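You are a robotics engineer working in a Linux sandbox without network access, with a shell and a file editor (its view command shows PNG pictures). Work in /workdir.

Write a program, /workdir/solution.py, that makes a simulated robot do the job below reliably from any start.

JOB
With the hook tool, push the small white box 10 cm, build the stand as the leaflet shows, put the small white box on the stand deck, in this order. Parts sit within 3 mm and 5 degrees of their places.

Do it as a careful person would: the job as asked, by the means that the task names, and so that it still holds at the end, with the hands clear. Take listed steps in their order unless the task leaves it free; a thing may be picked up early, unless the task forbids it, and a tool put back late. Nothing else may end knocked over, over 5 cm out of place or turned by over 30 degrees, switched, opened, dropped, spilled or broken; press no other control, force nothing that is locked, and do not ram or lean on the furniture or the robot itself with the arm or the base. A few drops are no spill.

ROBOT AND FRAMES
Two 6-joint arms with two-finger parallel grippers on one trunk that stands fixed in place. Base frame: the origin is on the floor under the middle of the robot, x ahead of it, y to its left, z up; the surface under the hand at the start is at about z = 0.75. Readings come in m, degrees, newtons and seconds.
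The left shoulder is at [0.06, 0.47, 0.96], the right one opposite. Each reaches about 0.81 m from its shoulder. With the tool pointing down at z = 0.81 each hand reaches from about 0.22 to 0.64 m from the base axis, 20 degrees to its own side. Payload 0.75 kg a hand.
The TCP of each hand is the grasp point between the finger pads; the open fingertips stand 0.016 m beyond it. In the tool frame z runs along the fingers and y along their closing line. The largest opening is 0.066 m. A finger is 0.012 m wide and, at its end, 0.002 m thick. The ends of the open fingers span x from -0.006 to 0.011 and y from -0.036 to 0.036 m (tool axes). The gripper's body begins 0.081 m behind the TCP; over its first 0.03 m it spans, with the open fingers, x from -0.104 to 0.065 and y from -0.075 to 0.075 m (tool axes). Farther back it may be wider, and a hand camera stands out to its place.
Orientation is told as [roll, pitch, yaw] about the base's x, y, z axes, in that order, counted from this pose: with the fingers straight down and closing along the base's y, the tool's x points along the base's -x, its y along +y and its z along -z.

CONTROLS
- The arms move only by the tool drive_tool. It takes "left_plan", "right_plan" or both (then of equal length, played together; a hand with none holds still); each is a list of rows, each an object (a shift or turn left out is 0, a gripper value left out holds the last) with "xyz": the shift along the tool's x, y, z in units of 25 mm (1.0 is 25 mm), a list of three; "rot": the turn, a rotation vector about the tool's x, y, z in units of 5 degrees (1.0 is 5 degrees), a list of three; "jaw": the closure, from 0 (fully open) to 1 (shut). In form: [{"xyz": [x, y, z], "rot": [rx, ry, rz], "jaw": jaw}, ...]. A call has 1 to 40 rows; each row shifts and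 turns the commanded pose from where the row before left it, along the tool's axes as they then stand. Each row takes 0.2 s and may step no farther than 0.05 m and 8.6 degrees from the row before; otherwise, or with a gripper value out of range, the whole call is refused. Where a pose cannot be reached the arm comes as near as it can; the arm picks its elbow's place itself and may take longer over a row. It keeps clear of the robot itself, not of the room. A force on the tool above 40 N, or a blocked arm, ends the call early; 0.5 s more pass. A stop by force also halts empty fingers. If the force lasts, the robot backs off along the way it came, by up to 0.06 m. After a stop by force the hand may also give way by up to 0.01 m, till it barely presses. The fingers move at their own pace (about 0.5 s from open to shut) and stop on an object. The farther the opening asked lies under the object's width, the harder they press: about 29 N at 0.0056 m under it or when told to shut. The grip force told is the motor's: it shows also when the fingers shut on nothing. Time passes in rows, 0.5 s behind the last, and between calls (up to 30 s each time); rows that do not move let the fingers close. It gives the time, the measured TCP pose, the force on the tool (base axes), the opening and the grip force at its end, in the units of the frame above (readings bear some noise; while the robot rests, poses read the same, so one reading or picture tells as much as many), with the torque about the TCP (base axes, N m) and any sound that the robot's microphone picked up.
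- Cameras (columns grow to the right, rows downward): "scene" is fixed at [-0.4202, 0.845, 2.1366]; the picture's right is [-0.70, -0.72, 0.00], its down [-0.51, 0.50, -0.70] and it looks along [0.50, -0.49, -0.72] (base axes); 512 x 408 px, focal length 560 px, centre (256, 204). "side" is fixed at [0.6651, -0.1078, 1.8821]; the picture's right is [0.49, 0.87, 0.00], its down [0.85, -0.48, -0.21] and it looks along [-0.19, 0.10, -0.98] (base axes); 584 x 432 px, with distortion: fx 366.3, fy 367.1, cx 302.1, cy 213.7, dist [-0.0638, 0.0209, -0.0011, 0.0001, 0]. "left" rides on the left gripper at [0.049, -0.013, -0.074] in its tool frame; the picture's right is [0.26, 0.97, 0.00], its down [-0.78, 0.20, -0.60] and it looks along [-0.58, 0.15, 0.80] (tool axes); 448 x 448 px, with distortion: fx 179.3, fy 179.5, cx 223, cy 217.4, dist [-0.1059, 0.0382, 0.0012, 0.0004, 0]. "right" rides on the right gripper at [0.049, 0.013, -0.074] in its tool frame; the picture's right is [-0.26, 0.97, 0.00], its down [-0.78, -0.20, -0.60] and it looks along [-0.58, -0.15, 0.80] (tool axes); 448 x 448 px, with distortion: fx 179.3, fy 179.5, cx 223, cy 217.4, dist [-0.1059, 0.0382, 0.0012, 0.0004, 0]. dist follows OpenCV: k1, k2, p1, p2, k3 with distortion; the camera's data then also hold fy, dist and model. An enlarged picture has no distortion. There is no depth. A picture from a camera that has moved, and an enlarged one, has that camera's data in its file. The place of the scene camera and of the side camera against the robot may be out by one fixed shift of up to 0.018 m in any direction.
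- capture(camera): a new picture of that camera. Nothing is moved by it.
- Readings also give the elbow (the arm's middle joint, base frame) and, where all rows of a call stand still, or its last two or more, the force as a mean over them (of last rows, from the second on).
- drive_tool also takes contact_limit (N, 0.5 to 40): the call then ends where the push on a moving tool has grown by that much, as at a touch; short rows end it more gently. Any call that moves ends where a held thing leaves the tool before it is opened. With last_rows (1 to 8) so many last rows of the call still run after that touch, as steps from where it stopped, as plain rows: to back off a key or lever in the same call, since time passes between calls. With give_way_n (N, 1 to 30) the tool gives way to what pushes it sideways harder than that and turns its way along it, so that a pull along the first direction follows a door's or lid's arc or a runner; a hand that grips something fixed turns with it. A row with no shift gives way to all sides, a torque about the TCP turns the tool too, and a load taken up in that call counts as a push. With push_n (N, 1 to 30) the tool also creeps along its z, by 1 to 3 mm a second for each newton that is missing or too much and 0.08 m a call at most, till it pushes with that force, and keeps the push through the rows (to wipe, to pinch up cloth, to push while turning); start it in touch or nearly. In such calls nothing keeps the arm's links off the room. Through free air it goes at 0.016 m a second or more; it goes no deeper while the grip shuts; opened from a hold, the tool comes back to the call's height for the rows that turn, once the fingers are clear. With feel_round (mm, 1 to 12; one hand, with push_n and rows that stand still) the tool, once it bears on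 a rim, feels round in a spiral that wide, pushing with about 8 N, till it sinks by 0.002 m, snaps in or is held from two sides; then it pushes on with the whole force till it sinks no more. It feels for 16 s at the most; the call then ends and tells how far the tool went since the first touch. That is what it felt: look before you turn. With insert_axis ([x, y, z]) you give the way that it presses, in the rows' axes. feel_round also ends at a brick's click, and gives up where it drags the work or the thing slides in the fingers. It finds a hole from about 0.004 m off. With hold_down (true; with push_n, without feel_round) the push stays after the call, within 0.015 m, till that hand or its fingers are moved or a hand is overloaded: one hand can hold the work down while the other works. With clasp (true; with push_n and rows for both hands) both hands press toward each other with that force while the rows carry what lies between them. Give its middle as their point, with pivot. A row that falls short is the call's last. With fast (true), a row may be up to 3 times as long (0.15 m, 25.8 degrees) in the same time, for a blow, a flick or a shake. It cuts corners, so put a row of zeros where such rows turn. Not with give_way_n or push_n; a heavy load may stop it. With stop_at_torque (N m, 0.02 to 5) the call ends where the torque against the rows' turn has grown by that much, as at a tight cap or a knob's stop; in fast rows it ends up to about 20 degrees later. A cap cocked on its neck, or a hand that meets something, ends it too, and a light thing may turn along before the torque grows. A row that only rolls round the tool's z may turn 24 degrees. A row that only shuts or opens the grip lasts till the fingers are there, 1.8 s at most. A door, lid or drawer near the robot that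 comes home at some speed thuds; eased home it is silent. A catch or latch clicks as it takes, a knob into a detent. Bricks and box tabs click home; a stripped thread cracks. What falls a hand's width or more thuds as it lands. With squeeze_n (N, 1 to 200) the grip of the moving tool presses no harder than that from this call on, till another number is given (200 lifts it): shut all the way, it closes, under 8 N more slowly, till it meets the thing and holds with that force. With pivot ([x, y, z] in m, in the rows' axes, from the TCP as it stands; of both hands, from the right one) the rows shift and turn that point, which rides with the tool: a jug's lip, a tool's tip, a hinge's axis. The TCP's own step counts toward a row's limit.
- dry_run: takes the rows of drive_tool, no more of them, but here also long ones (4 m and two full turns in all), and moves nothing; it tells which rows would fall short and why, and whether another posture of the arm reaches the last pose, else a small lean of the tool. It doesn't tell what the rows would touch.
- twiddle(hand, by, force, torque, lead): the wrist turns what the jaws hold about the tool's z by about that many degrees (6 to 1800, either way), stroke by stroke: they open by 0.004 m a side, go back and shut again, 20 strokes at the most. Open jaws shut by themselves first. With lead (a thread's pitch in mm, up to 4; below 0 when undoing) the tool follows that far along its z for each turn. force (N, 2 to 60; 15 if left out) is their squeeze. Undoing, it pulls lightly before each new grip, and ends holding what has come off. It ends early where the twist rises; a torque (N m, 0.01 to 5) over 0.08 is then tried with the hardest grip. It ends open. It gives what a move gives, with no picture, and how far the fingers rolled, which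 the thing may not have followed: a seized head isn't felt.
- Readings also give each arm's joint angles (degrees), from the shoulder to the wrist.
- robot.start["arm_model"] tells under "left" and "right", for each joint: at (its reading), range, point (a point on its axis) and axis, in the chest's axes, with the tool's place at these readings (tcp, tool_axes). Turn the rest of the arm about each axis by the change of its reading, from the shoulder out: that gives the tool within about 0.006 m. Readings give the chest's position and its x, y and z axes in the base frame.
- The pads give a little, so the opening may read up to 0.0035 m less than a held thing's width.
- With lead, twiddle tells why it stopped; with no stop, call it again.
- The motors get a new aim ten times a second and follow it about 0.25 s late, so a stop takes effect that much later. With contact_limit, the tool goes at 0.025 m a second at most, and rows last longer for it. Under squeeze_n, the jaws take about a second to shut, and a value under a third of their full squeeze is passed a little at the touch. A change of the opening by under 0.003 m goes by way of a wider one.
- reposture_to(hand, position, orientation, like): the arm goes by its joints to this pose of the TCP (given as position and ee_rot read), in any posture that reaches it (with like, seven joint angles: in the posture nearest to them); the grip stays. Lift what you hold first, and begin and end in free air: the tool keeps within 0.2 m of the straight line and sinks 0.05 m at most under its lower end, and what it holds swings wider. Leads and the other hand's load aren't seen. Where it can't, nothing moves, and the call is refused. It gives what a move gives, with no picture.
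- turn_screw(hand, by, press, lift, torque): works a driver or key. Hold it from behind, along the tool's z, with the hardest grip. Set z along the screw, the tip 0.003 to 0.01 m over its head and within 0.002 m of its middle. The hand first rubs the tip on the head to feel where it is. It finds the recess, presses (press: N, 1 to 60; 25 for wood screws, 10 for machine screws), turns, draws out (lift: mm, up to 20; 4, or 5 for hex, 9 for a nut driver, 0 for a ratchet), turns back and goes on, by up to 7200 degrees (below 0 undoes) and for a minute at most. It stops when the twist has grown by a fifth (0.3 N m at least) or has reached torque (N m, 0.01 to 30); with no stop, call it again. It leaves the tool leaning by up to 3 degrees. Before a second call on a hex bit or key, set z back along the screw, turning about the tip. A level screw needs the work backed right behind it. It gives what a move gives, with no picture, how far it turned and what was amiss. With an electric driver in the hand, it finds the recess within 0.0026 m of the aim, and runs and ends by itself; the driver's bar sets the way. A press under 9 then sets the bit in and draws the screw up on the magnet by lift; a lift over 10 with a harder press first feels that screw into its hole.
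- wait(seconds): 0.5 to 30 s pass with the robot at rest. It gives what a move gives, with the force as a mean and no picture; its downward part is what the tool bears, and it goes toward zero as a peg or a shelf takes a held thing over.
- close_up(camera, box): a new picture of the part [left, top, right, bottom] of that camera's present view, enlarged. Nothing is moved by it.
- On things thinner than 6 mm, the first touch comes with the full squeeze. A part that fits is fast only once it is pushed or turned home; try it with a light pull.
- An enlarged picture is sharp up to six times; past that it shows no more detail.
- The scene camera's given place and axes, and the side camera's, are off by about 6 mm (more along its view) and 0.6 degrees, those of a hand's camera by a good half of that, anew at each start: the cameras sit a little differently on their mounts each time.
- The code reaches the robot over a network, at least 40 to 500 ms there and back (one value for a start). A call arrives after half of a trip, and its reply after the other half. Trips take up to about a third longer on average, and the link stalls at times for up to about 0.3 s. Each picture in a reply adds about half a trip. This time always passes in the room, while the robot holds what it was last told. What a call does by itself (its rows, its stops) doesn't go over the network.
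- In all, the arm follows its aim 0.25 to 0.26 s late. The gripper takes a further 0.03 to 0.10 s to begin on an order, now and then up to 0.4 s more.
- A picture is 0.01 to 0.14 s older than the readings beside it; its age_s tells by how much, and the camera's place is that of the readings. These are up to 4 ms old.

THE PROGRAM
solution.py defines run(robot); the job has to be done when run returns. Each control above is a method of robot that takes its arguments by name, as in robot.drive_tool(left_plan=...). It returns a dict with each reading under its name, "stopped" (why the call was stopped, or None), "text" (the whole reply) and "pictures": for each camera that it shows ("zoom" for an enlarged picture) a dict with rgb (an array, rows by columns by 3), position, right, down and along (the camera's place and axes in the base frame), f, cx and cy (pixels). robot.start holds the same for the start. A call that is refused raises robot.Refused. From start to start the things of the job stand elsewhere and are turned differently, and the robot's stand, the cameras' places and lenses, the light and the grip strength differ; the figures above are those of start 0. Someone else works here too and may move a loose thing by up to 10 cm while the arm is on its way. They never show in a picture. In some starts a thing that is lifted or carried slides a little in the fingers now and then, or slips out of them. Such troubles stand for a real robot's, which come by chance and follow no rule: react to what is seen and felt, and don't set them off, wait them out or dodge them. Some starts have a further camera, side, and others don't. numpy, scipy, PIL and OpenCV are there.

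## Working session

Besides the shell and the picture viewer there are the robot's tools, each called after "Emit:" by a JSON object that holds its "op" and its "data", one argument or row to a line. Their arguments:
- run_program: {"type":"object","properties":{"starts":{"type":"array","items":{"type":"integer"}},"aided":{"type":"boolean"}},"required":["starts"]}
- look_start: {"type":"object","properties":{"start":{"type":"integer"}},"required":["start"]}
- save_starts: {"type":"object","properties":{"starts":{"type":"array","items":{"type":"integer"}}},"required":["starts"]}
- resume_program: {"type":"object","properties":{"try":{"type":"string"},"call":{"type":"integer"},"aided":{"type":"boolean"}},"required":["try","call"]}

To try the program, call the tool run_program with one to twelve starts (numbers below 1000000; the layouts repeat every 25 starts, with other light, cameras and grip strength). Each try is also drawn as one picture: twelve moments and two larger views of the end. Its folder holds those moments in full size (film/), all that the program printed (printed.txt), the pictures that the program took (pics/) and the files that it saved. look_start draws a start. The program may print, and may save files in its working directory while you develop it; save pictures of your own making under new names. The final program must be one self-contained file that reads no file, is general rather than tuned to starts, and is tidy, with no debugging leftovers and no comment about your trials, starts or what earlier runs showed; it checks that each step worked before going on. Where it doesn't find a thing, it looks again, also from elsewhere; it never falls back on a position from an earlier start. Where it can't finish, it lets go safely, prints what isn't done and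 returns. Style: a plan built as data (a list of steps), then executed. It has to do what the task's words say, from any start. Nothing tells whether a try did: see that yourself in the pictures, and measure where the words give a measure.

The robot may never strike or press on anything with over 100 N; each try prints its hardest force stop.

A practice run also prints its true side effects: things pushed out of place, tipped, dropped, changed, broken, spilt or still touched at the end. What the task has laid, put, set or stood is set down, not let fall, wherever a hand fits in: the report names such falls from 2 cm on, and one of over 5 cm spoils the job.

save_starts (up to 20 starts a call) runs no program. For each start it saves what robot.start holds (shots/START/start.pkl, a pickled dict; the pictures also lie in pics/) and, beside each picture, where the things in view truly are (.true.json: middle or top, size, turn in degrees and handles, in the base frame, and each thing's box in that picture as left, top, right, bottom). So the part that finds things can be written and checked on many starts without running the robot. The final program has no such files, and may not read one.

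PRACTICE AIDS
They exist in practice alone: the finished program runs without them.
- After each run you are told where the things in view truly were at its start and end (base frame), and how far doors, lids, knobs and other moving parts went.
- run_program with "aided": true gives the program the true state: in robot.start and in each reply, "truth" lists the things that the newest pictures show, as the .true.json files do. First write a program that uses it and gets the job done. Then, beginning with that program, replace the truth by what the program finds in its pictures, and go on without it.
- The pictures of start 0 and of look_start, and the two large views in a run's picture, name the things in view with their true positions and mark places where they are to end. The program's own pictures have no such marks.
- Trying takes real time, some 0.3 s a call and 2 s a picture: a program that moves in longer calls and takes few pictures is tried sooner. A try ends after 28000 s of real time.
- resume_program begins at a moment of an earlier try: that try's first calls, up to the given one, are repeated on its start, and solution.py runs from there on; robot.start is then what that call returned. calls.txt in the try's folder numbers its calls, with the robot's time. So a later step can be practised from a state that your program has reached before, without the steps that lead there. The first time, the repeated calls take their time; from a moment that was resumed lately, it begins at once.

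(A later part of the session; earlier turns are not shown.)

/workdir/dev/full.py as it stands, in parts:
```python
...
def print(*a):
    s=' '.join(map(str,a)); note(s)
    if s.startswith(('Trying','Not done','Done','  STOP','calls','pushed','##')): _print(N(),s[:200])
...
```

View /tmp/leaf.png

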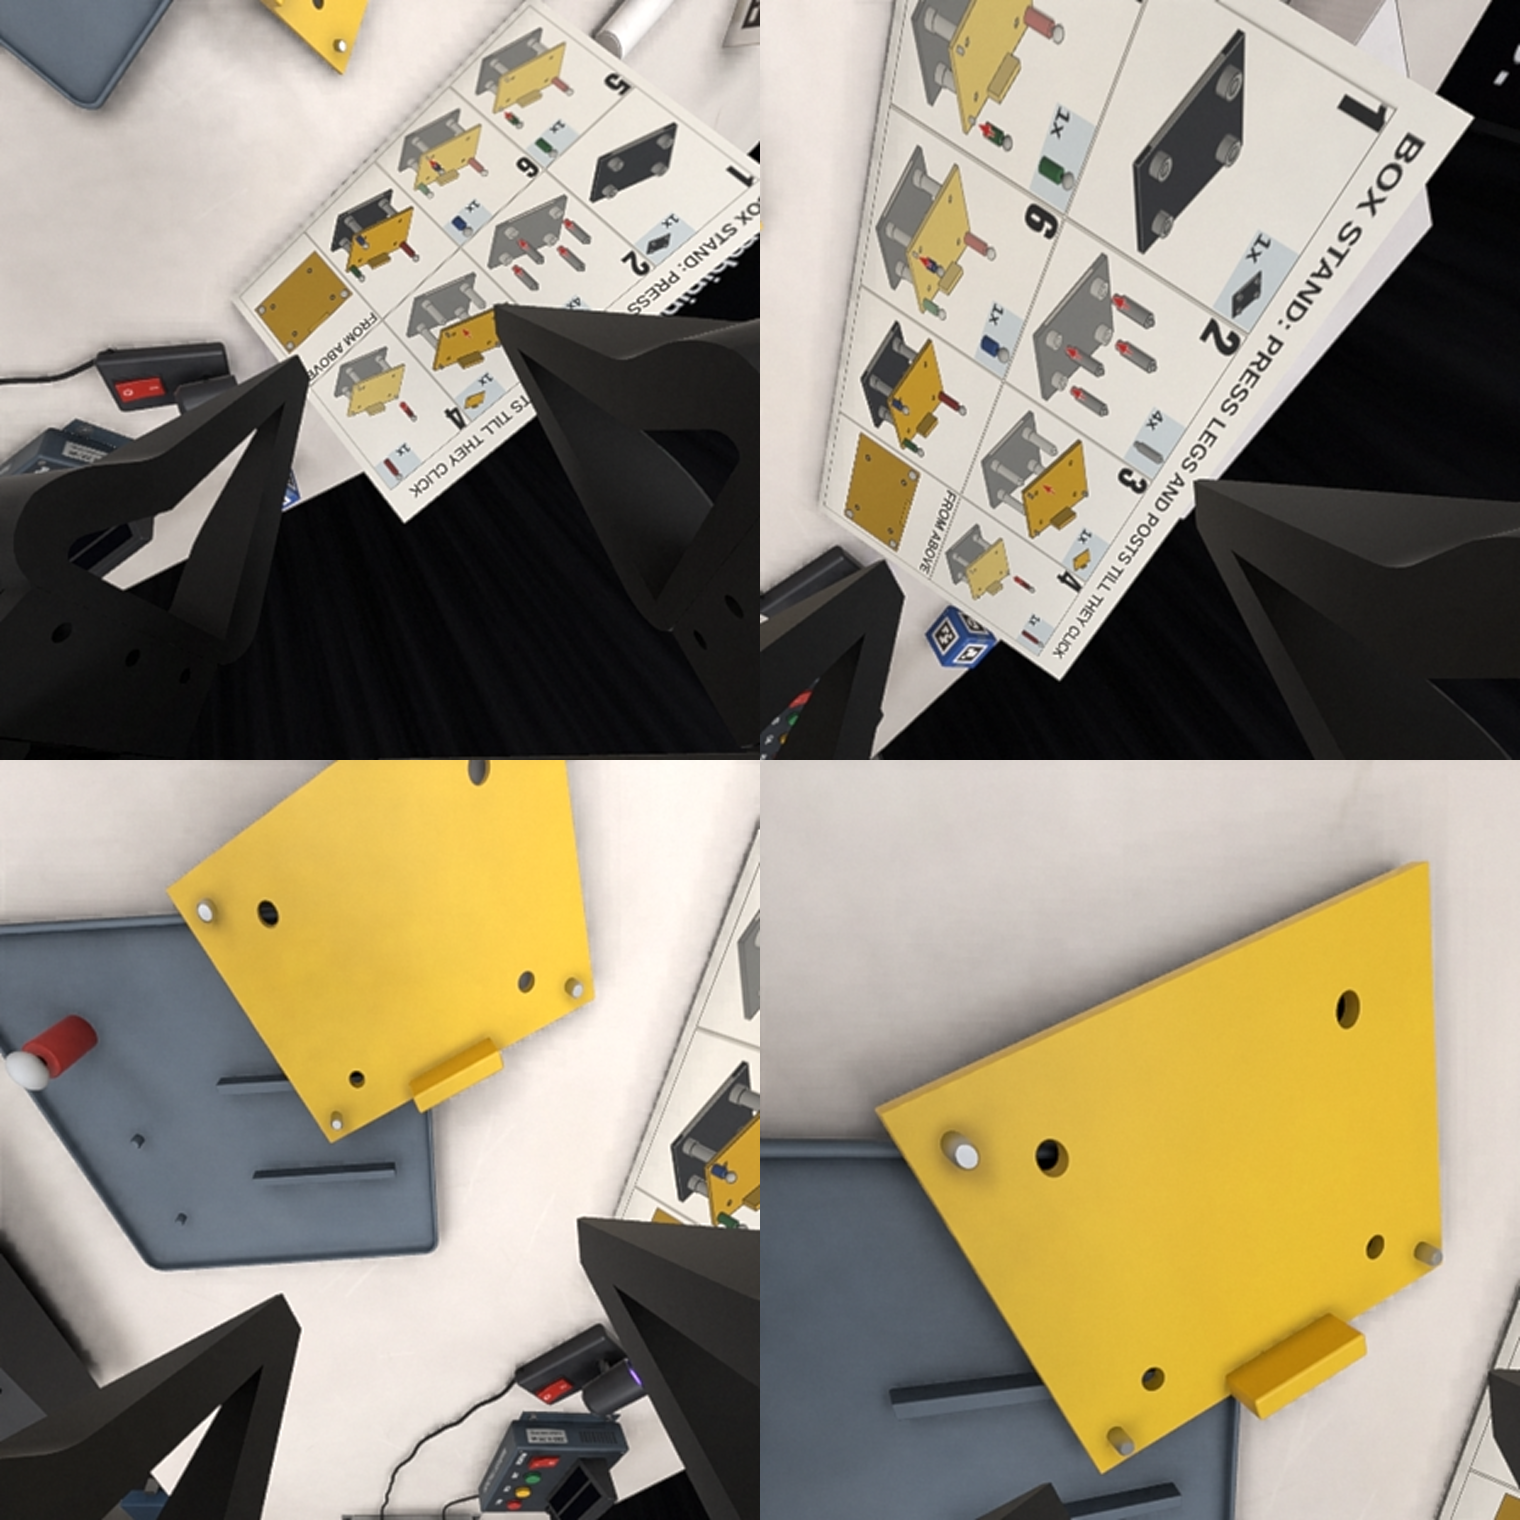

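Emit:
{"op": "run_program", "data": {
  "starts": [222,223,224,225,226,227,228,229,230,231,232,233]
}}

```text
start 222: the program ran to its end; ended at 1373 s after 666 calls; force stops 2, the hardest at 40 N; side effects: none; picture: runs/036_start222/film.png
truly, at the start (base frame, m): hook tool middle [0.669, 0.286, 0.771], turned -90.0 degrees; small white box middle [0.724, 0.303, 0.784], turned -114.0 degrees; stand base middle [0.419, 0.03, 0.764], turned -11.0 degrees; stand deck middle [0.514, -0.224, 0.773], turned -65.0 degrees; stand leg middle [0.43, 0.431, 0.794], turned -104.0 degrees; stand leg middle [0.405, 0.33, 0.794], turned -104.0 degrees; stand leg middle [0.324, 0.457, 0.794], turned -104.0 degrees; stand leg middle [0.298, 0.356, 0.794], turned -104.0 degrees; red marker post middle [0.288, -0.334, 0.787], turned -76.0 degrees; green marker post middle [0.34, -0.429, 0.78], turned 18.0 degrees; blue marker post middle [0.317, -0.187, 0.77], turned -83.0 degrees; stand deck top [0.509, -0.226, 0.766], turned -65.0 degrees; leg tray middle [0.364, 0.393, 0.76], turned -104.0 degrees; deck tray middle [0.376, -0.374, 0.758], turned -76.0 degrees
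truly, at the end (base frame, m): hook tool middle [0.669, 0.289, 0.771], turned -90.0 degrees; small white box middle [0.325, 0.005, 0.875], turned -71.0 degrees; stand base middle [0.324, 0.003, 0.764], turned 18.0 degrees; stand deck middle [0.324, 0.003, 0.849], turned -163.0 degrees; stand leg middle [0.386, -0.017, 0.802], turned -27.0 degrees; stand leg middle [0.263, 0.024, 0.802], turned -162.0 degrees; stand leg middle [0.362, 0.055, 0.802], turned 107.0 degrees; stand leg middle [0.286, -0.049, 0.802], turned 108.0 degrees; red marker post middle [0.41, -0.022, 0.874], turned 45.0 degrees; green marker post middle [0.268, -0.066, 0.868], turned 123.0 degrees; blue marker post middle [0.238, 0.029, 0.862], turned 143.0 degrees; stand deck top [0.323, 0.007, 0.841], turned -163.0 degrees; leg tray middle [0.364, 0.393, 0.76], turned -104.0 degrees; deck tray middle [0.375, -0.374, 0.758], turned -76.0 degrees; table scale tare button middle [0.444, 0.62, 0.769], slid to -0.0 (shut 0.0, open 0.002); table scale middle [0.53, 0.675, 0.759], turned -90.0 degrees
truly, parts that move: table scale tare button slides from 0 (shut) to 2 (open) mm: -0 at the start, -0 to -0 on the way, -0 at the end; test lamp switch turns from -7 (shut) to 7 (open) degrees: 7 at the start, 7 to 7 on the way, 7 at the end
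Done.

start 223: the program ran to its end; ended at 1289 s after 688 calls; force stops 0; side effects: none; picture: runs/036_start223/film.png
truly, at the start (base frame, m): hook tool middle [0.682, 0.154, 0.771], turned -81.0 degrees; small white box middle [0.682, 0.265, 0.784], turned -86.0 degrees; stand base middle [0.392, 0.083, 0.764], turned 158.0 degrees; stand deck middle [0.498, -0.246, 0.766], turned 176.0 degrees; stand leg middle [0.414, 0.389, 0.794], turned -92.0 degrees; stand leg middle [0.41, 0.285, 0.794], turned -92.0 degrees; stand leg middle [0.303, 0.392, 0.794], turned -92.0 degrees; stand leg middle [0.3, 0.289, 0.794], turned -92.0 degrees; red marker post middle [0.286, -0.398, 0.787], turned -82.0 degrees; green marker post middle [0.33, -0.308, 0.776], turned -3.0 degrees; blue marker post middle [0.291, -0.264, 0.77], turned -10.0 degrees; stand deck top [0.499, -0.242, 0.758], turned 176.0 degrees; leg tray middle [0.357, 0.339, 0.76], turned -92.0 degrees; table scale tare button middle [0.444, 0.52, 0.769], slid to -0.0 (shut 0.0, open 0.002)
truly, at the end (base frame, m): hook tool middle [0.682, 0.154, 0.771], turned -81.0 degrees; small white box middle [0.326, 0.015, 0.875], turned 8.0 degrees; stand base middle [0.326, 0.011, 0.764], turned -172.0 degrees; stand deck middle [0.326, 0.011, 0.849], turned -172.0 degrees; stand leg middle [0.28, -0.034, 0.802], turned 142.0 degrees; stand leg middle [0.372, 0.056, 0.802], turned -174.0 degrees; stand leg middle [0.383, -0.019, 0.802], turned 8.0 degrees; stand leg middle [0.269, 0.041, 0.802], turned 141.0 degrees; red marker post middle [0.406, -0.029, 0.874], turned -150.0 degrees; green marker post middle [0.259, -0.049, 0.868], turned 95.0 degrees; blue marker post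 middle [0.246, 0.05, 0.862], turned -137.0 degrees; stand deck top [0.326, 0.015, 0.841], turned -172.0 degrees; deck tray middle [0.369, -0.448, 0.758], turned -82.0 degrees; table scale tare button middle [0.444, 0.52, 0.769], slid to -0.0 (shut 0.0, open 0.002); leg tray middle [0.357, 0.339, 0.76], turned -92.0 degrees; table scale middle [0.53, 0.575, 0.759], turned -90.0 degrees
truly, parts that move: table scale tare button slides from 0 (shut) to 2 (open) mm: -0 at the start, -0 to -0 on the way, -0 at the end
Done.

start 224: the program ran to its end; ended at 1266 s after 639 calls; force stops 3, the hardest at 40 N; side effects: none; picture: runs/036_start224/film.png
truly, at the start (base frame, m): hook tool middle [0.653, 0.161, 0.771], turned -89.0 degrees; small white box middle [0.717, 0.246, 0.784], turned -71.0 degrees; stand base middle [0.394, -0.002, 0.764], turned 63.0 degrees; stand deck middle [0.516, -0.407, 0.776], turned 119.0 degrees; stand leg middle [0.441, 0.381, 0.794], turned -95.0 degrees; stand leg middle [0.433, 0.277, 0.794], turned -95.0 degrees; stand leg middle [0.332, 0.39, 0.794], turned -95.0 degrees; stand leg middle [0.323, 0.286, 0.794], turned -95.0 degrees; red marker post middle [0.288, -0.372, 0.787], turned -91.0 degrees; green marker post middle [0.358, -0.254, 0.776], turned 156.0 degrees; blue marker post middle [0.282, -0.261, 0.77], turned -80.0 degrees; stand deck top [0.519, -0.405, 0.767], turned 119.0 degrees; leg tray middle [0.382, 0.333, 0.76], turned -95.0 degrees; deck tray middle [0.362, -0.434, 0.758], turned -91.0 degrees
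truly, at the end (base frame, m): hook tool middle [0.654, 0.162, 0.771], turned -89.0 degrees; small white box middle [0.336, 0.004, 0.875], turned -112.0 degrees; stand base middle [0.331, 0.006, 0.764], turned 67.0 degrees; stand deck middle [0.331, 0.006, 0.849], turned 67.0 degrees; stand leg middle [0.346, -0.057, 0.802], turned 92.0 degrees; stand leg middle [0.317, 0.068, 0.802], turned -132.0 degrees; stand leg middle [0.387, 0.039, 0.802], turned 137.0 degrees; stand leg middle [0.276, -0.027, 0.802], turned 151.0 degrees; red marker post middle [0.257, -0.043, 0.874], turned -114.0 degrees; green marker post middle [0.314, 0.093, 0.868], turned 74.0 degrees; blue marker post middle [0.406, 0.055, 0.862], turned -178.0 degrees; stand deck top [0.335, 0.004, 0.841], turned 67.0 degrees; deck tray middle [0.362, -0.434, 0.758], turned -91.0 degrees; table scale tare button middle [0.444, 0.52, 0.769], slid to -0.0 (shut 0.0, open 0.002); leg tray middle [0.382, 0.333, 0.76], turned -95.0 degrees; table scale middle [0.53, 0.575, 0.759], turned -90.0 degrees
truly, parts that move: table scale tare button slides from 0 (shut) to 2 (open) mm: -0 at the start, -0 to -0 on the way, -0 at the end; test lamp switch turns from -7 (shut) to 7 (open) degrees: 7 at the start, 7 to 7 on the way, 7 at the end
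Trying to draw the base within reach: the base isn't seen where it was.
Done.

start 225: the program ran to its end; ended at 1448 s after 635 calls; force stops 0; side effects: none; picture: runs/036_start225/film.png
truly, at the start (base frame, m): hook tool middle [0.719, 0.26, 0.771], turned -87.0 degrees; small white box middle [0.5, 0.175, 0.784], turned -61.0 degrees; stand base middle [0.453, -0.016, 0.764], turned 16.0 degrees; stand deck middle [0.548, -0.272, 0.778], turned 27.0 degrees; stand leg middle [0.468, 0.423, 0.794], turned -85.0 degrees; stand leg middle [0.476, 0.319, 0.794], turned -85.0 degrees; stand leg middle [0.358, 0.414, 0.794], turned -85.0 degrees; stand leg middle [0.366, 0.311, 0.794], turned -85.0 degrees; red marker post middle [0.347, -0.298, 0.787], turned -91.0 degrees; green marker post middle [0.41, -0.167, 0.776], turned -47.0 degrees; blue marker post middle [0.378, -0.51, 0.77], turned -25.0 degrees; stand deck top [0.549, -0.276, 0.77], turned 27.0 degrees; leg tray middle [0.417, 0.367, 0.76], turned -85.0 degrees; deck tray middle [0.421, -0.358, 0.758], turned -91.0 degrees
truly, at the end (base frame, m): hook tool middle [0.719, 0.259, 0.771], turned -87.0 degrees; small white box middle [0.363, -0.005, 0.875], turned -156.0 degrees; stand base middle [0.36, 0.001, 0.764], turned 24.0 degrees; stand deck middle [0.36, 0.0, 0.849], turned 24.0 degrees; stand leg middle [0.423, -0.012, 0.802], turned 163.0 degrees; stand leg middle [0.329, -0.055, 0.802], turned -165.0 degrees; stand leg middle [0.392, 0.057, 0.802], turned 73.0 degrees; stand leg middle [0.297, 0.014, 0.802], turned -31.0 degrees; red marker post middle [0.272, 0.015, 0.874], turned 69.0 degrees; green marker post middle [0.406, 0.076, 0.868], turned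 -97.0 degrees; blue marker post middle [0.448, -0.015, 0.862], turned 135.0 degrees; stand deck top [0.361, -0.003, 0.841], turned 24.0 degrees; leg tray middle [0.416, 0.367, 0.76], turned -85.0 degrees; deck tray middle [0.421, -0.359, 0.758], turned -91.0 degrees; table scale tare button middle [0.494, 0.57, 0.769], slid to -0.0 (shut 0.0, open 0.002); table scale middle [0.58, 0.625, 0.759], turned -90.0 degrees
truly, parts that move: table scale tare button slides from 0 (shut) to 2 (open) mm: -0 at the start, -0 to -0 on the way, -0 at the end; test lamp switch turns from -7 (shut) to 7 (open) degrees: 7 at the start, 7 to 7 on the way, 7 at the end
Done.

start 226: the program ran to its end; ended at 1457 s after 734 calls; force stops 0; side effects: none; picture: runs/036_start226/film.png
truly, at the start (base frame, m): hook tool middle [0.721, 0.298, 0.771], turned -82.0 degrees; small white box middle [0.453, 0.19, 0.784], turned 93.0 degrees; stand base middle [0.483, -0.102, 0.764], turned -169.0 degrees; stand deck middle [0.446, -0.384, 0.782], turned 10.0 degrees; stand leg middle [0.459, 0.444, 0.794], turned -113.0 degrees; stand leg middle [0.418, 0.348, 0.794], turned -113.0 degrees; stand leg middle [0.358, 0.487, 0.794], turned -113.0 degrees; stand leg middle [0.317, 0.392, 0.794], turned -113.0 degrees; red marker post middle [0.284, -0.284, 0.787], turned -96.0 degrees; green marker post middle [0.216, -0.098, 0.776], turned 77.0 degrees; blue marker post middle [0.284, -0.173, 0.77], turned -171.0 degrees; stand deck top [0.446, -0.388, 0.774], turned 10.0 degrees; leg tray middle [0.388, 0.418, 0.76], turned -113.0 degrees; deck tray middle [0.353, -0.351, 0.758], turned -96.0 degrees
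truly, at the end (base frame, m): hook tool middle [0.715, 0.301, 0.771], turned -83.0 degrees; small white box middle [0.34, -0.018, 0.875], turned -178.0 degrees; stand base middle [0.341, -0.022, 0.764], turned -178.0 degrees; stand deck middle [0.341, -0.022, 0.849], turned -178.0 degrees; stand leg middle [0.291, -0.062, 0.802], turned 22.0 degrees; stand leg middle [0.288, 0.014, 0.802], turned -99.0 degrees; stand leg middle [0.392, 0.018, 0.802], turned -96.0 degrees; stand leg middle [0.395, -0.058, 0.802], turned 87.0 degrees; red marker post middle [0.417, -0.069, 0.874], turned 162.0 degrees; green marker post middle [0.269, -0.075, 0.868], turned -39.0 degrees; blue marker post middle [0.265, 0.025, 0.862], turned 42.0 degrees; stand deck top [0.341, -0.018, 0.841], turned -178.0 degrees; leg tray middle [0.388, 0.418, 0.76], turned -113.0 degrees; deck tray middle [0.353, -0.351, 0.758], turned -96.0 degrees; table scale tare button middle [0.444, 0.62, 0.769], slid to -0.0 (shut 0.0, open 0.002); table scale middle [0.53, 0.675, 0.759], turned -90.0 degrees
truly, parts that move: table scale tare button slides from 0 (shut) to 2 (open) mm: -0 at the start, -0 to -0 on the way, -0 at the end
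Trying to push the box with the hook: the left arm was stopped (stopped in row 14 (left hand): the held thing left the tool; the commanded pose is now the measured one).
Trying to lay the hook down: the left arm was stopped (stopped in row 4 (left hand): the held thing left the tool; the commanded pose is now the measured one).
Done.

start 227: the program ran to its end; ended at 1230 s after 652 calls; force stops 0; side effects: none; picture: runs/036_start227/film.png
truly, at the start (base frame, m): hook tool middle [0.683, 0.312, 0.771], turned -84.0 degrees; small white box middle [0.705, 0.267, 0.784], turned -101.0 degrees; stand base middle [0.446, -0.104, 0.764], turned -56.0 degrees; stand deck middle [0.463, -0.345, 0.782], turned -30.0 degrees; stand leg middle [0.408, 0.468, 0.794], turned -83.0 degrees; stand leg middle [0.419, 0.365, 0.794], turned -83.0 degrees; stand leg middle [0.298, 0.456, 0.794], turned -83.0 degrees; stand leg middle [0.31, 0.352, 0.794], turned -83.0 degrees; red marker post middle [0.285, -0.286, 0.787], turned -84.0 degrees; green marker post middle [0.313, -0.092, 0.776], turned 10.0 degrees; blue marker post middle [0.29, -0.346, 0.774], turned -6.0 degrees; stand deck top [0.46, -0.349, 0.774], turned -30.0 degrees; deck tray middle [0.365, -0.339, 0.758], turned -84.0 degrees; leg tray middle [0.359, 0.41, 0.76], turned -83.0 degrees; box stand leaflet middle [0.728, -0.261, 0.883], turned -98.0 degrees
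truly, at the end (base frame, m): hook tool middle [0.683, 0.312, 0.771], turned -83.0 degrees; small white box middle [0.375, -0.005, 0.875], turned -105.0 degrees; stand base middle [0.373, -0.007, 0.764], turned -14.0 degrees; stand deck middle [0.373, -0.007, 0.849], turned 165.0 degrees; stand leg middle [0.313, -0.032, 0.802], turned 127.0 degrees; stand leg middle [0.432, 0.017, 0.802], turned 140.0 degrees; stand leg middle [0.331, 0.042, 0.802], turned 88.0 degrees; stand leg middle [0.414, -0.057, 0.802], turned -4.0 degrees; red marker post middle [0.432, -0.074, 0.874], turned -170.0 degrees; green marker post middle [0.289, -0.037, 0.868], turned -64.0 degrees; blue marker post middle [0.314, 0.06, 0.862], turned 177.0 degrees; stand deck top [0.374, -0.003, 0.841], turned 165.0 degrees; leg tray middle [0.359, 0.41, 0.76], turned -83.0 degrees; deck tray middle [0.365, -0.339, 0.758], turned -84.0 degrees; table scale tare button middle [0.444, 0.62, 0.769], slid to -0.0 (shut 0.0, open 0.002); table scale middle [0.53, 0.675, 0.759], turned -90.0 degrees
truly, parts that move: table scale tare button slides from 0 (shut) to 2 (open) mm: -0 at the start, -0 to -0 on the way, -0 at the end; test lamp switch turns from -7 (shut) to 7 (open) degrees: 7 at the start, 7 to 7 on the way, 7 at the end
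Trying to draw the base within reach: the right arm was stopped (stopped in row 36 (right hand): the held thing left the tool; the commanded pose is now the measured one).
Done.

start 228: the program ran to its end; ended at 1425 s after 753 calls; force stops 0; side effects: none; picture: runs/036_start228/film.png
truly, at the start (base frame, m): hook tool middle [0.828, 0.224, 0.771], turned -80.0 degrees; small white box middle [0.554, 0.174, 0.784], turned 46.0 degrees; stand base middle [0.497, -0.034, 0.764], turned 61.0 degrees; stand deck middle [0.577, -0.356, 0.78], turned 129.0 degrees; stand leg middle [0.53, 0.477, 0.794], turned -79.0 degrees; stand leg middle [0.549, 0.375, 0.794], turned -79.0 degrees; stand leg middle [0.422, 0.457, 0.794], turned -79.0 degrees; stand leg middle [0.441, 0.354, 0.794], turned -79.0 degrees; red marker post middle [0.381, -0.267, 0.787], turned -86.0 degrees; green marker post middle [0.414, -0.172, 0.776], turned 179.0 degrees; blue marker post middle [0.451, -0.489, 0.77], turned -102.0 degrees; stand deck top [0.579, -0.353, 0.771], turned 129.0 degrees; deck tray middle [0.461, -0.322, 0.758], turned -86.0 degrees; leg tray middle [0.485, 0.416, 0.76], turned -79.0 degrees
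truly, at the end (base frame, m): hook tool middle [0.808, 0.239, 0.771], turned -80.0 degrees; small white box middle [0.395, -0.014, 0.875], turned 111.0 degrees; stand base middle [0.392, -0.016, 0.764], turned 23.0 degrees; stand deck middle [0.392, -0.016, 0.849], turned -158.0 degrees; stand leg middle [0.425, 0.04, 0.802], turned -132.0 degrees; stand leg middle [0.329, -0.001, 0.802], turned -131.0 degrees; stand leg middle [0.455, -0.03, 0.802], turned 107.0 degrees; stand leg middle [0.359, -0.071, 0.802], turned 108.0 degrees; red marker post middle [0.479, -0.034, 0.874], turned 176.0 degrees; green marker post middle [0.342, -0.09, 0.868], turned 178.0 degrees; blue marker post middle [0.305, 0.003, 0.862], turned 40.0 degrees; stand deck top [0.391, -0.012, 0.841], turned -158.0 degrees; leg tray middle [0.485, 0.416, 0.76], turned -79.0 degrees; deck tray middle [0.461, -0.322, 0.758], turned -86.0 degrees; table scale tare button middle [0.544, 0.62, 0.769], slid to -0.0 (shut 0.0, open 0.002)
truly, parts that move: table scale tare button slides from 0 (shut) to 2 (open) mm: -0 at the start, -0 to -0 on the way, -0 at the end; test lamp switch turns from -7 (shut) to 7 (open) degrees: 7 at the start, 7 to 7 on the way, 7 at the end
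Trying to put the box on the deck: the left arm was stopped (stopped in row 11 (left hand): the held thing left the tool; the commanded pose is now the measured one).
Done.

start 229: the program ran to its end; ended at 1595 s after 776 calls; force stops 0; side effects: none; picture: runs/036_start229/film.png
truly, at the start (base frame, m): hook tool middle [0.73, 0.376, 0.771], turned -82.0 degrees; small white box middle [0.774, 0.447, 0.784], turned -104.0 degrees; stand base middle [0.411, 0.164, 0.764], turned -104.0 degrees; stand deck middle [0.52, -0.23, 0.775], turned -123.0 degrees; stand leg middle [0.429, 0.548, 0.794], turned -88.0 degrees; stand leg middle [0.432, 0.444, 0.794], turned -88.0 degrees; stand leg middle [0.318, 0.544, 0.794], turned -88.0 degrees; stand leg middle [0.322, 0.44, 0.794], turned -88.0 degrees; red marker post middle [0.292, -0.143, 0.787], turned -99.0 degrees; green marker post middle [0.218, 0.094, 0.776], turned 113.0 degrees; blue marker post middle [0.268, -0.384, 0.77], turned 77.0 degrees; stand deck top [0.515, -0.228, 0.767], turned -123.0 degrees; leg tray middle [0.375, 0.494, 0.76], turned -88.0 degrees; deck tray middle [0.358, -0.213, 0.758], turned -99.0 degrees; table scale tare button middle [0.444, 0.72, 0.769], slid to -0.0 (shut 0.0, open 0.002)
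truly, at the end (base frame, m): hook tool middle [0.73, 0.376, 0.771], turned -81.0 degrees; small white box middle [0.315, 0.031, 0.875], turned 90.0 degrees; stand base middle [0.318, 0.033, 0.764], turned -90.0 degrees; stand deck middle [0.318, 0.033, 0.849], turned -90.0 degrees; stand leg middle [0.357, 0.084, 0.802], turned 137.0 degrees; stand leg middle [0.28, -0.019, 0.802], turned 136.0 degrees; stand leg middle [0.281, 0.085, 0.802], turned 77.0 degrees; stand leg middle [0.356, -0.02, 0.802], turned -13.0 degrees; red marker post middle [0.368, 0.107, 0.874], turned 158.0 degrees; green marker post middle [0.369, -0.041, 0.868], turned -117.0 degrees; blue marker post middle [0.269, -0.042, 0.862], turned 65.0 degrees; stand deck top [0.314, 0.033, 0.841], turned -90.0 degrees; leg tray middle [0.375, 0.494, 0.76], turned -88.0 degrees; deck tray middle [0.358, -0.213, 0.758], turned -99.0 degrees; table scale tare button middle [0.444, 0.72, 0.769], slid to -0.0 (shut 0.0, open 0.002); test lamp switch middle [0.667, -0.511, 0.779], turned to 7.0 degrees (shut -7.0, open 7.0)
truly, parts that move: table scale tare button slides from 0 (shut) to 2 (open) mm: -0 at the start, -0 to -0 on the way, -0 at the end; test lamp switch turns from -7 (shut) to 7 (open) degrees: 7 at the start, 7 to 7 on the way, 7 at the end; tracker power switch turns from -7 (shut) to 7 (open) degrees: -7 at the start, -7 to -7 on the way, -7 at the end; log key slides from 0 (shut) to 5 (open) mm: -0 at the start, -0 to -0 on the way, -0 at the end; mailer box lid turns from 0 (shut) to 125 (open) degrees: -0 at the start, -0 to -0 on the way, -0 at the end
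Done.

start 230: the program ran to its end; ended at 1373 s after 681 calls; force stops 0; side effects: none; picture: runs/036_start230/film.png
truly, at the start (base frame, m): hook tool middle [0.707, 0.226, 0.771], turned -79.0 degrees; small white box middle [0.705, 0.349, 0.784], turned -74.0 degrees; stand base middle [0.423, 0.144, 0.764], turned -25.0 degrees; stand deck middle [0.439, -0.194, 0.773], turned -1.0 degrees; stand leg middle [0.44, 0.449, 0.794], turned -100.0 degrees; stand leg middle [0.423, 0.346, 0.794], turned -100.0 degrees; stand leg middle [0.331, 0.467, 0.794], turned -100.0 degrees; stand leg middle [0.314, 0.364, 0.794], turned -100.0 degrees; red marker post middle [0.298, -0.288, 0.787], turned -92.0 degrees; green marker post middle [0.382, -0.36, 0.78], turned 157.0 degrees; blue marker post middle [0.326, -0.431, 0.774], turned 93.0 degrees; stand deck top [0.439, -0.199, 0.766], turned -1.0 degrees; leg tray middle [0.377, 0.406, 0.76], turned -100.0 degrees; deck tray middle [0.371, -0.35, 0.758], turned -92.0 degrees; table scale tare button middle [0.444, 0.62, 0.769], slid to -0.0 (shut 0.0, open 0.002); table scale middle [0.53, 0.675, 0.759], turned -90.0 degrees
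truly, at the end (base frame, m): hook tool middle [0.708, 0.226, 0.771], turned -79.0 degrees; small white box middle [0.305, 0.014, 0.875], turned 28.0 degrees; stand base middle [0.306, 0.011, 0.764], turned 29.0 degrees; stand deck middle [0.307, 0.011, 0.849], turned -151.0 degrees; stand leg middle [0.37, 0.003, 0.802], turned 50.0 degrees; stand leg middle [0.242, 0.019, 0.802], turned -70.0 degrees; stand leg middle [0.333, 0.069, 0.802], turned 81.0 degrees; stand leg middle [0.279, -0.047, 0.802], turned 4.0 degrees; red marker post middle [0.396, 0.002, 0.874], turned 177.0 degrees; green marker post middle [0.266, -0.069, 0.868], turned -68.0 degrees; blue marker post middle [0.218, 0.019, 0.862], turned 32.0 degrees; leg tray middle [0.377, 0.406, 0.76], turned -100.0 degrees; deck tray middle [0.371, -0.35, 0.758], turned -92.0 degrees; table scale tare button middle [0.444, 0.62, 0.769], slid to -0.0 (shut 0.0, open 0.002); table scale middle [0.53, 0.675, 0.759], turned -90.0 degrees
truly, parts that move: table scale tare button slides from 0 (shut) to 2 (open) mm: -0 at the start, -0 to -0 on the way, -0 at the end; test lamp switch turns from -7 (shut) to 7 (open) degrees: 7 at the start, 7 to 7 on the way, 7 at the end
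Done.

start 231: the program ran to its end; ended at 1403 s after 644 calls; force stops 0; side effects: none; picture: runs/036_start231/film.png
truly, at the start (base frame, m): hook tool middle [0.713, 0.219, 0.771], turned -80.0 degrees; small white box middle [0.701, 0.252, 0.784], turned -82.0 degrees; stand base middle [0.466, 0.172, 0.764], turned -95.0 degrees; stand deck middle [0.537, -0.329, 0.779], turned 41.0 degrees; stand leg middle [0.466, 0.494, 0.794], turned -84.0 degrees; stand leg middle [0.476, 0.391, 0.794], turned -84.0 degrees; stand leg middle [0.356, 0.483, 0.794], turned -84.0 degrees; stand leg middle [0.367, 0.379, 0.794], turned -84.0 degrees; red marker post middle [0.33, -0.309, 0.787], turned -77.0 degrees; green marker post middle [0.43, -0.164, 0.776], turned -69.0 degrees; blue marker post middle [0.34, -0.167, 0.77], turned -62.0 degrees; stand deck top [0.539, -0.332, 0.771], turned 41.0 degrees; leg tray middle [0.416, 0.437, 0.76], turned -84.0 degrees; deck tray middle [0.417, -0.35, 0.758], turned -77.0 degrees; table scale tare button middle [0.494, 0.62, 0.769], slid to -0.0 (shut 0.0, open 0.002)
truly, at the end (base frame, m): hook tool middle [0.714, 0.218, 0.771], turned -80.0 degrees; small white box middle [0.333, 0.011, 0.875], turned -5.0 degrees; stand base middle [0.328, 0.013, 0.764], turned -95.0 degrees; stand deck middle [0.328, 0.012, 0.849], turned 85.0 degrees; stand leg middle [0.295, 0.068, 0.802], turned -165.0 degrees; stand leg middle [0.286, -0.036, 0.802], turned -134.0 degrees; stand leg middle [0.37, 0.062, 0.802], turned 137.0 degrees; stand leg middle [0.362, -0.042, 0.802], turned -13.0 degrees; red marker post middle [0.271, -0.057, 0.874], turned 23.0 degrees; green marker post middle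 [0.284, 0.09, 0.868], turned 16.0 degrees; blue marker post middle [0.384, 0.082, 0.862], turned -172.0 degrees; stand deck top [0.332, 0.012, 0.841], turned 85.0 degrees; leg tray middle [0.416, 0.437, 0.76], turned -84.0 degrees; deck tray middle [0.417, -0.35, 0.758], turned -77.0 degrees; table scale tare button middle [0.494, 0.62, 0.769], slid to -0.0 (shut 0.0, open 0.002)
truly, parts that move: table scale tare button slides from 0 (shut) to 2 (open) mm: -0 at the start, -0 to -0 on the way, -0 at the end
Trying to draw the base within reach: the base isn't seen where it was.
Done.

start 232: the program ran to its end; ended at 1341 s after 692 calls; force stops 0; side effects: none; picture: runs/036_start232/film.png
truly, at the start (base frame, m): hook tool middle [0.66, 0.228, 0.771], turned -90.0 degrees; small white box middle [0.734, 0.319, 0.784], turned -80.0 degrees; stand base middle [0.47, -0.002, 0.764], turned -88.0 degrees; stand deck middle [0.393, -0.416, 0.78], turned -60.0 degrees; stand leg middle [0.435, 0.469, 0.794], turned -81.0 degrees; stand leg middle [0.451, 0.367, 0.794], turned -81.0 degrees; stand leg middle [0.326, 0.453, 0.794], turned -81.0 degrees; stand leg middle [0.342, 0.35, 0.794], turned -81.0 degrees; red marker post middle [0.304, -0.272, 0.787], turned -94.0 degrees; green marker post middle [0.316, -0.097, 0.776], turned -11.0 degrees; blue marker post middle [0.243, -0.135, 0.77], turned 6.0 degrees; stand deck top [0.389, -0.418, 0.772], turned -60.0 degrees; deck tray middle [0.375, -0.336, 0.758], turned -94.0 degrees; leg tray middle [0.388, 0.41, 0.76], turned -81.0 degrees; box stand leaflet middle [0.705, -0.246, 0.883], turned -86.0 degrees
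truly, at the end (base frame, m): hook tool middle [0.659, 0.23, 0.771], turned -90.0 degrees; small white box middle [0.327, 0.028, 0.875], turned -63.0 degrees; stand base middle [0.324, 0.027, 0.764], turned -63.0 degrees; stand deck middle [0.324, 0.026, 0.849], turned 117.0 degrees; stand leg middle [0.381, -0.003, 0.802], turned 138.0 degrees; stand leg middle [0.335, 0.09, 0.802], turned -56.0 degrees; stand leg middle [0.267, 0.056, 0.802], turned 107.0 degrees; stand leg middle [0.313, -0.037, 0.802], turned 97.0 degrees; red marker post middle [0.312, -0.062, 0.874], turned 156.0 degrees; green marker post middle [0.246, 0.07, 0.868], turned -91.0 degrees; blue marker post middle [0.335, 0.115, 0.862], turned -74.0 degrees; stand deck top [0.327, 0.028, 0.841], turned 117.0 degrees; leg tray middle [0.388, 0.41, 0.76], turned -81.0 degrees; deck tray middle [0.375, -0.336, 0.758], turned -94.0 degrees; table scale tare button middle [0.444, 0.62, 0.769], slid to -0.0 (shut 0.0, open 0.002); table scale middle [0.53, 0.675, 0.759], turned -90.0 degrees
truly, parts that move: table scale tare button slides from 0 (shut) to 2 (open) mm: -0 at the start, -0 to -0 on the way, -0 at the end
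Trying to push the box with the hook: the left arm was stopped (stopped in row 11 (left hand): the held thing left the tool; the commanded pose is now the measured one).
Done.

start 233: the program ran to its end; ended at 1626 s after 798 calls; force stops 0; side effects: none; picture: runs/036_start233/film.png
truly, at the start (base frame, m): hook tool middle [0.715, 0.298, 0.771], turned -77.0 degrees; small white box middle [0.702, 0.343, 0.784], turned -124.0 degrees; stand base middle [0.465, -0.026, 0.764], turned -104.0 degrees; stand deck middle [0.452, -0.275, 0.78], turned -6.0 degrees; stand leg middle [0.417, 0.486, 0.794], turned -92.0 degrees; stand leg middle [0.413, 0.383, 0.794], turned -92.0 degrees; stand leg middle [0.307, 0.49, 0.794], turned -92.0 degrees; stand leg middle [0.303, 0.386, 0.794], turned -92.0 degrees; red marker post middle [0.288, -0.306, 0.787], turned -89.0 degrees; green marker post middle [0.319, -0.331, 0.78], turned 170.0 degrees; blue marker post middle [0.388, -0.159, 0.77], turned -32.0 degrees; stand deck top [0.452, -0.28, 0.772], turned -6.0 degrees; leg tray middle [0.36, 0.436, 0.76], turned -92.0 degrees; deck tray middle [0.363, -0.365, 0.758], turned -89.0 degrees
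truly, at the end (base frame, m): hook tool middle [0.715, 0.299, 0.771], turned -77.0 degrees; small white box middle [0.339, -0.007, 0.875], turned -127.0 degrees; stand base middle [0.335, -0.003, 0.764], turned -127.0 degrees; stand deck middle [0.335, -0.003, 0.849], turned 53.0 degrees; stand leg middle [0.397, 0.016, 0.802], turned 95.0 degrees; stand leg middle [0.334, -0.067, 0.802], turned 96.0 degrees; stand leg middle [0.336, 0.062, 0.802], turned 124.0 degrees; stand leg middle [0.274, -0.021, 0.802], turned 138.0 degrees; red marker post middle [0.25, -0.032, 0.874], turned 83.0 degrees; green marker post middle [0.34, 0.086, 0.868], turned 102.0 degrees; blue marker post middle [0.419, 0.026, 0.862], turned -86.0 degrees; leg tray middle [0.36, 0.436, 0.76], turned -92.0 degrees; deck tray middle [0.363, -0.365, 0.758], turned -89.0 degrees; table scale tare button middle [0.444, 0.62, 0.769], slid to -0.0 (shut 0.0, open 0.002); table scale middle [0.53, 0.675, 0.759], turned -90.0 degrees
truly, parts that move: table scale tare button slides from 0 (shut) to 2 (open) mm: -0 at the start, -0 to -0 on the way, -0 at the end; mailer box lid turns from 0 (shut) to 125 (open) degrees: -0 at the start, -0 to -0 on the way, -0 at the end; test lamp switch turns from -7 (shut) to 7 (open) degrees: 7 at the start, 7 to 7 on the way, 7 at the end; tracker power switch turns from -7 (shut) to 7 (open) degrees: -7 at the start, -7 to -7 on the way, -7 at the end; log key slides from 0 (shut) to 5 (open) mm: -0 at the start, -0 to -0 on the way, -0 at the end
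Done.
```

```bash
cd /workdir; python dev/pushfilm.py 036 222:.724:.303:-114 223:.682:.265:-86 224:.717:.246:-71 225:.5:.175:-61 226:.453:.19:93 227:.705:.267:-101 228:.554:.174:46 229:.774:.447:-104 230:.705:.349:-74 231:.701:.252:-82 232:.734:.319:-80 233:.702:.343:-124
python - <<'E'
import numpy as np
# base x y yaw | deck x y yaw | 4 legs | red green blue  (true end poses, mm)
T='''210 343 -10 144 343 -9 145 407 -9 363 -71 322 52 278 -10 374 -93 253 -7 311 74
211 348 21 -60 348 20 121 289 47 355 85 407 -5 342 -43 343 -69 267 59 353 110
212 321 0 122 321 0 121 261 24 381 -24 316 -64 326 64 316 -89 240 37 325 89
213 328 -1 -24 328 -1 155 296 55 265 -14 360 -57 391 12 375 -78 240 -15 282 75
214 330 -12 0 330 -12 179 382 -50 382 26 278 26 278 -50 404 -63 256 -61 257 39
215 290 41 12 290 42 -168 248 -7 231 67 333 89 349 15 373 9 229 -23 207 75
216 330 15 -14 330 15 165 289 64 390 39 270 -9 371 -35 389 -53 246 -15 271 82
217 345 11 94 344 11 94 303 60 379 66 311 -44 387 -38 300 -67 289 81 389 88
218 329 31 147 329 31 146 393 35 265 28 306 92 352 -29 363 -52 240 31 295 114
219 338 8 78 338 7 78 311 67 386 51 365 -51 290 -35 274 -55 304 90 402 70
220 341 -26 -63 341 -26 117 350 38 283 3 331 -89 398 -54 329 -115 262 17 352 63
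221 344 15 99 345 15 -81 299 60 374 72 314 -42 389 -31 383 96 405 -50 306 -65
222 324 3 18 324 3 -163 386 -17 263 24 362 55 286 -49 410 -22 268 -66 238 29
223 326 11 -172 326 11 -172 280 -34 372 56 383 -19 269 41 406 -29 259 -49 246 50
224 331 6 67 331 6 67 346 -57 317 68 387 39 276 -27 257 -43 314 93 406 55
225 360 1 24 360 0 24 423 -12 329 -55 392 57 297 14 272 15 406 76 448 -15
226 341 -22 -178 341 -22 -178 291 -62 288 14 392 18 395 -58 417 -69 269 -75 265 25
227 373 -7 -14 373 -7 165 313 -32 432 17 331 42 414 -57 432 -74 289 -37 314 60
228 392 -16 23 392 -16 -158 425 40 329 -1 455 -30 359 -71 479 -34 342 -90 305 3
229 318 33 -90 318 33 -90 357 84 280 -19 281 85 356 -20 368 107 369 -41 269 -42
230 306 11 29 307 11 -151 370 3 242 19 333 69 279 -47 396 2 266 -69 218 19
231 328 13 -95 328 12 85 295 68 286 -36 370 62 362 -42 271 -57 284 90 384 82
232 324 27 -63 324 26 117 381 -3 335 90 267 56 313 -37 312 -62 246 70 335 115
233 335 -3 -127 335 -3 53 397 16 334 -67 336 62 274 -21 250 -32 340 86 419 26'''
R=lambda a:np.array([[np.cos(a),-np.sin(a)],[np.sin(a),np.cos(a)]])
W=[]
for l in T.split('\n'):
    v=np.array(l.split(),float); b,d=v[1:4],v[4:7]
    legs=abs((v[7:15].reshape(4,2)-b[:2])@R(np.radians(b[2])))-(52,38)
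    posts=(v[15:].reshape(3,2)-d[:2])@R(np.radians(d[2]))-[(-74,50),(74,50),(74,-50)]
    W.append((np.linalg.norm(legs,axis=1).max(),np.linalg.norm(d[:2]-b[:2]),abs((d[2]-b[2]+90)%180-90),np.linalg.norm(posts,axis=1).max()))
print('worst: leg mm, deck mm, deck deg, post mm',np.max(W,0).round(1))
E
cmp solution.py runs/036_start233/solution.py && cmp solution.py runs/035_start210/solution.py && echo same file
```

```text
222 before ['0', '0', '0', '1', '0'] after ['106 q0.31', '106 q0.37', '106 q0.31']
223 before ['1', '0', '0', '0', '0'] after ['105 q0.46', '104 q0.47', '105 q0.46']
224 before ['0', '0', '0', '0', '0'] after ['105 q0.43', '105 q0.43', '105 q0.43']
225 before ['1', '0', '0', '0', '0'] after ['106 q0.38', '106 q0.39', '106 q0.40']
226 before ['0', '0', '0', '1', '0'] after ['169 q0.22', '119 q0.26', '169 q0.38']
227 before ['0', '0', '1', '0', '0'] after ['107 q0.42', '107 q0.42', '112 q0.23']
228 before ['0', '0', '20', '0', '0'] after ['106 q0.35', '107 q0.51', '106 q0.36']
229 before ['0', '0', '0', '4', '0'] after ['108 q0.39', '108 q0.39', '108 q0.41']
230 before ['0', '0', '0', '0', '0'] after ['101 q0.22', '105 q0.42', '105 q0.42']
231 before ['0', '0', '0', '1', '0'] after ['105 q0.38', '106 q0.37', '105 q0.39']
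232 before ['0', '0', '0', '35', '0'] after ['107 q0.41', '107 q0.44', '105 q0.25']
233 before ['0', '0', '0', '0', '0'] after ['81 q0.47', '102 q0.50', '102 q0.49']
worst: leg mm, deck mm, deck deg, post mm [1.4 1.  1.  1.5]
same file
```

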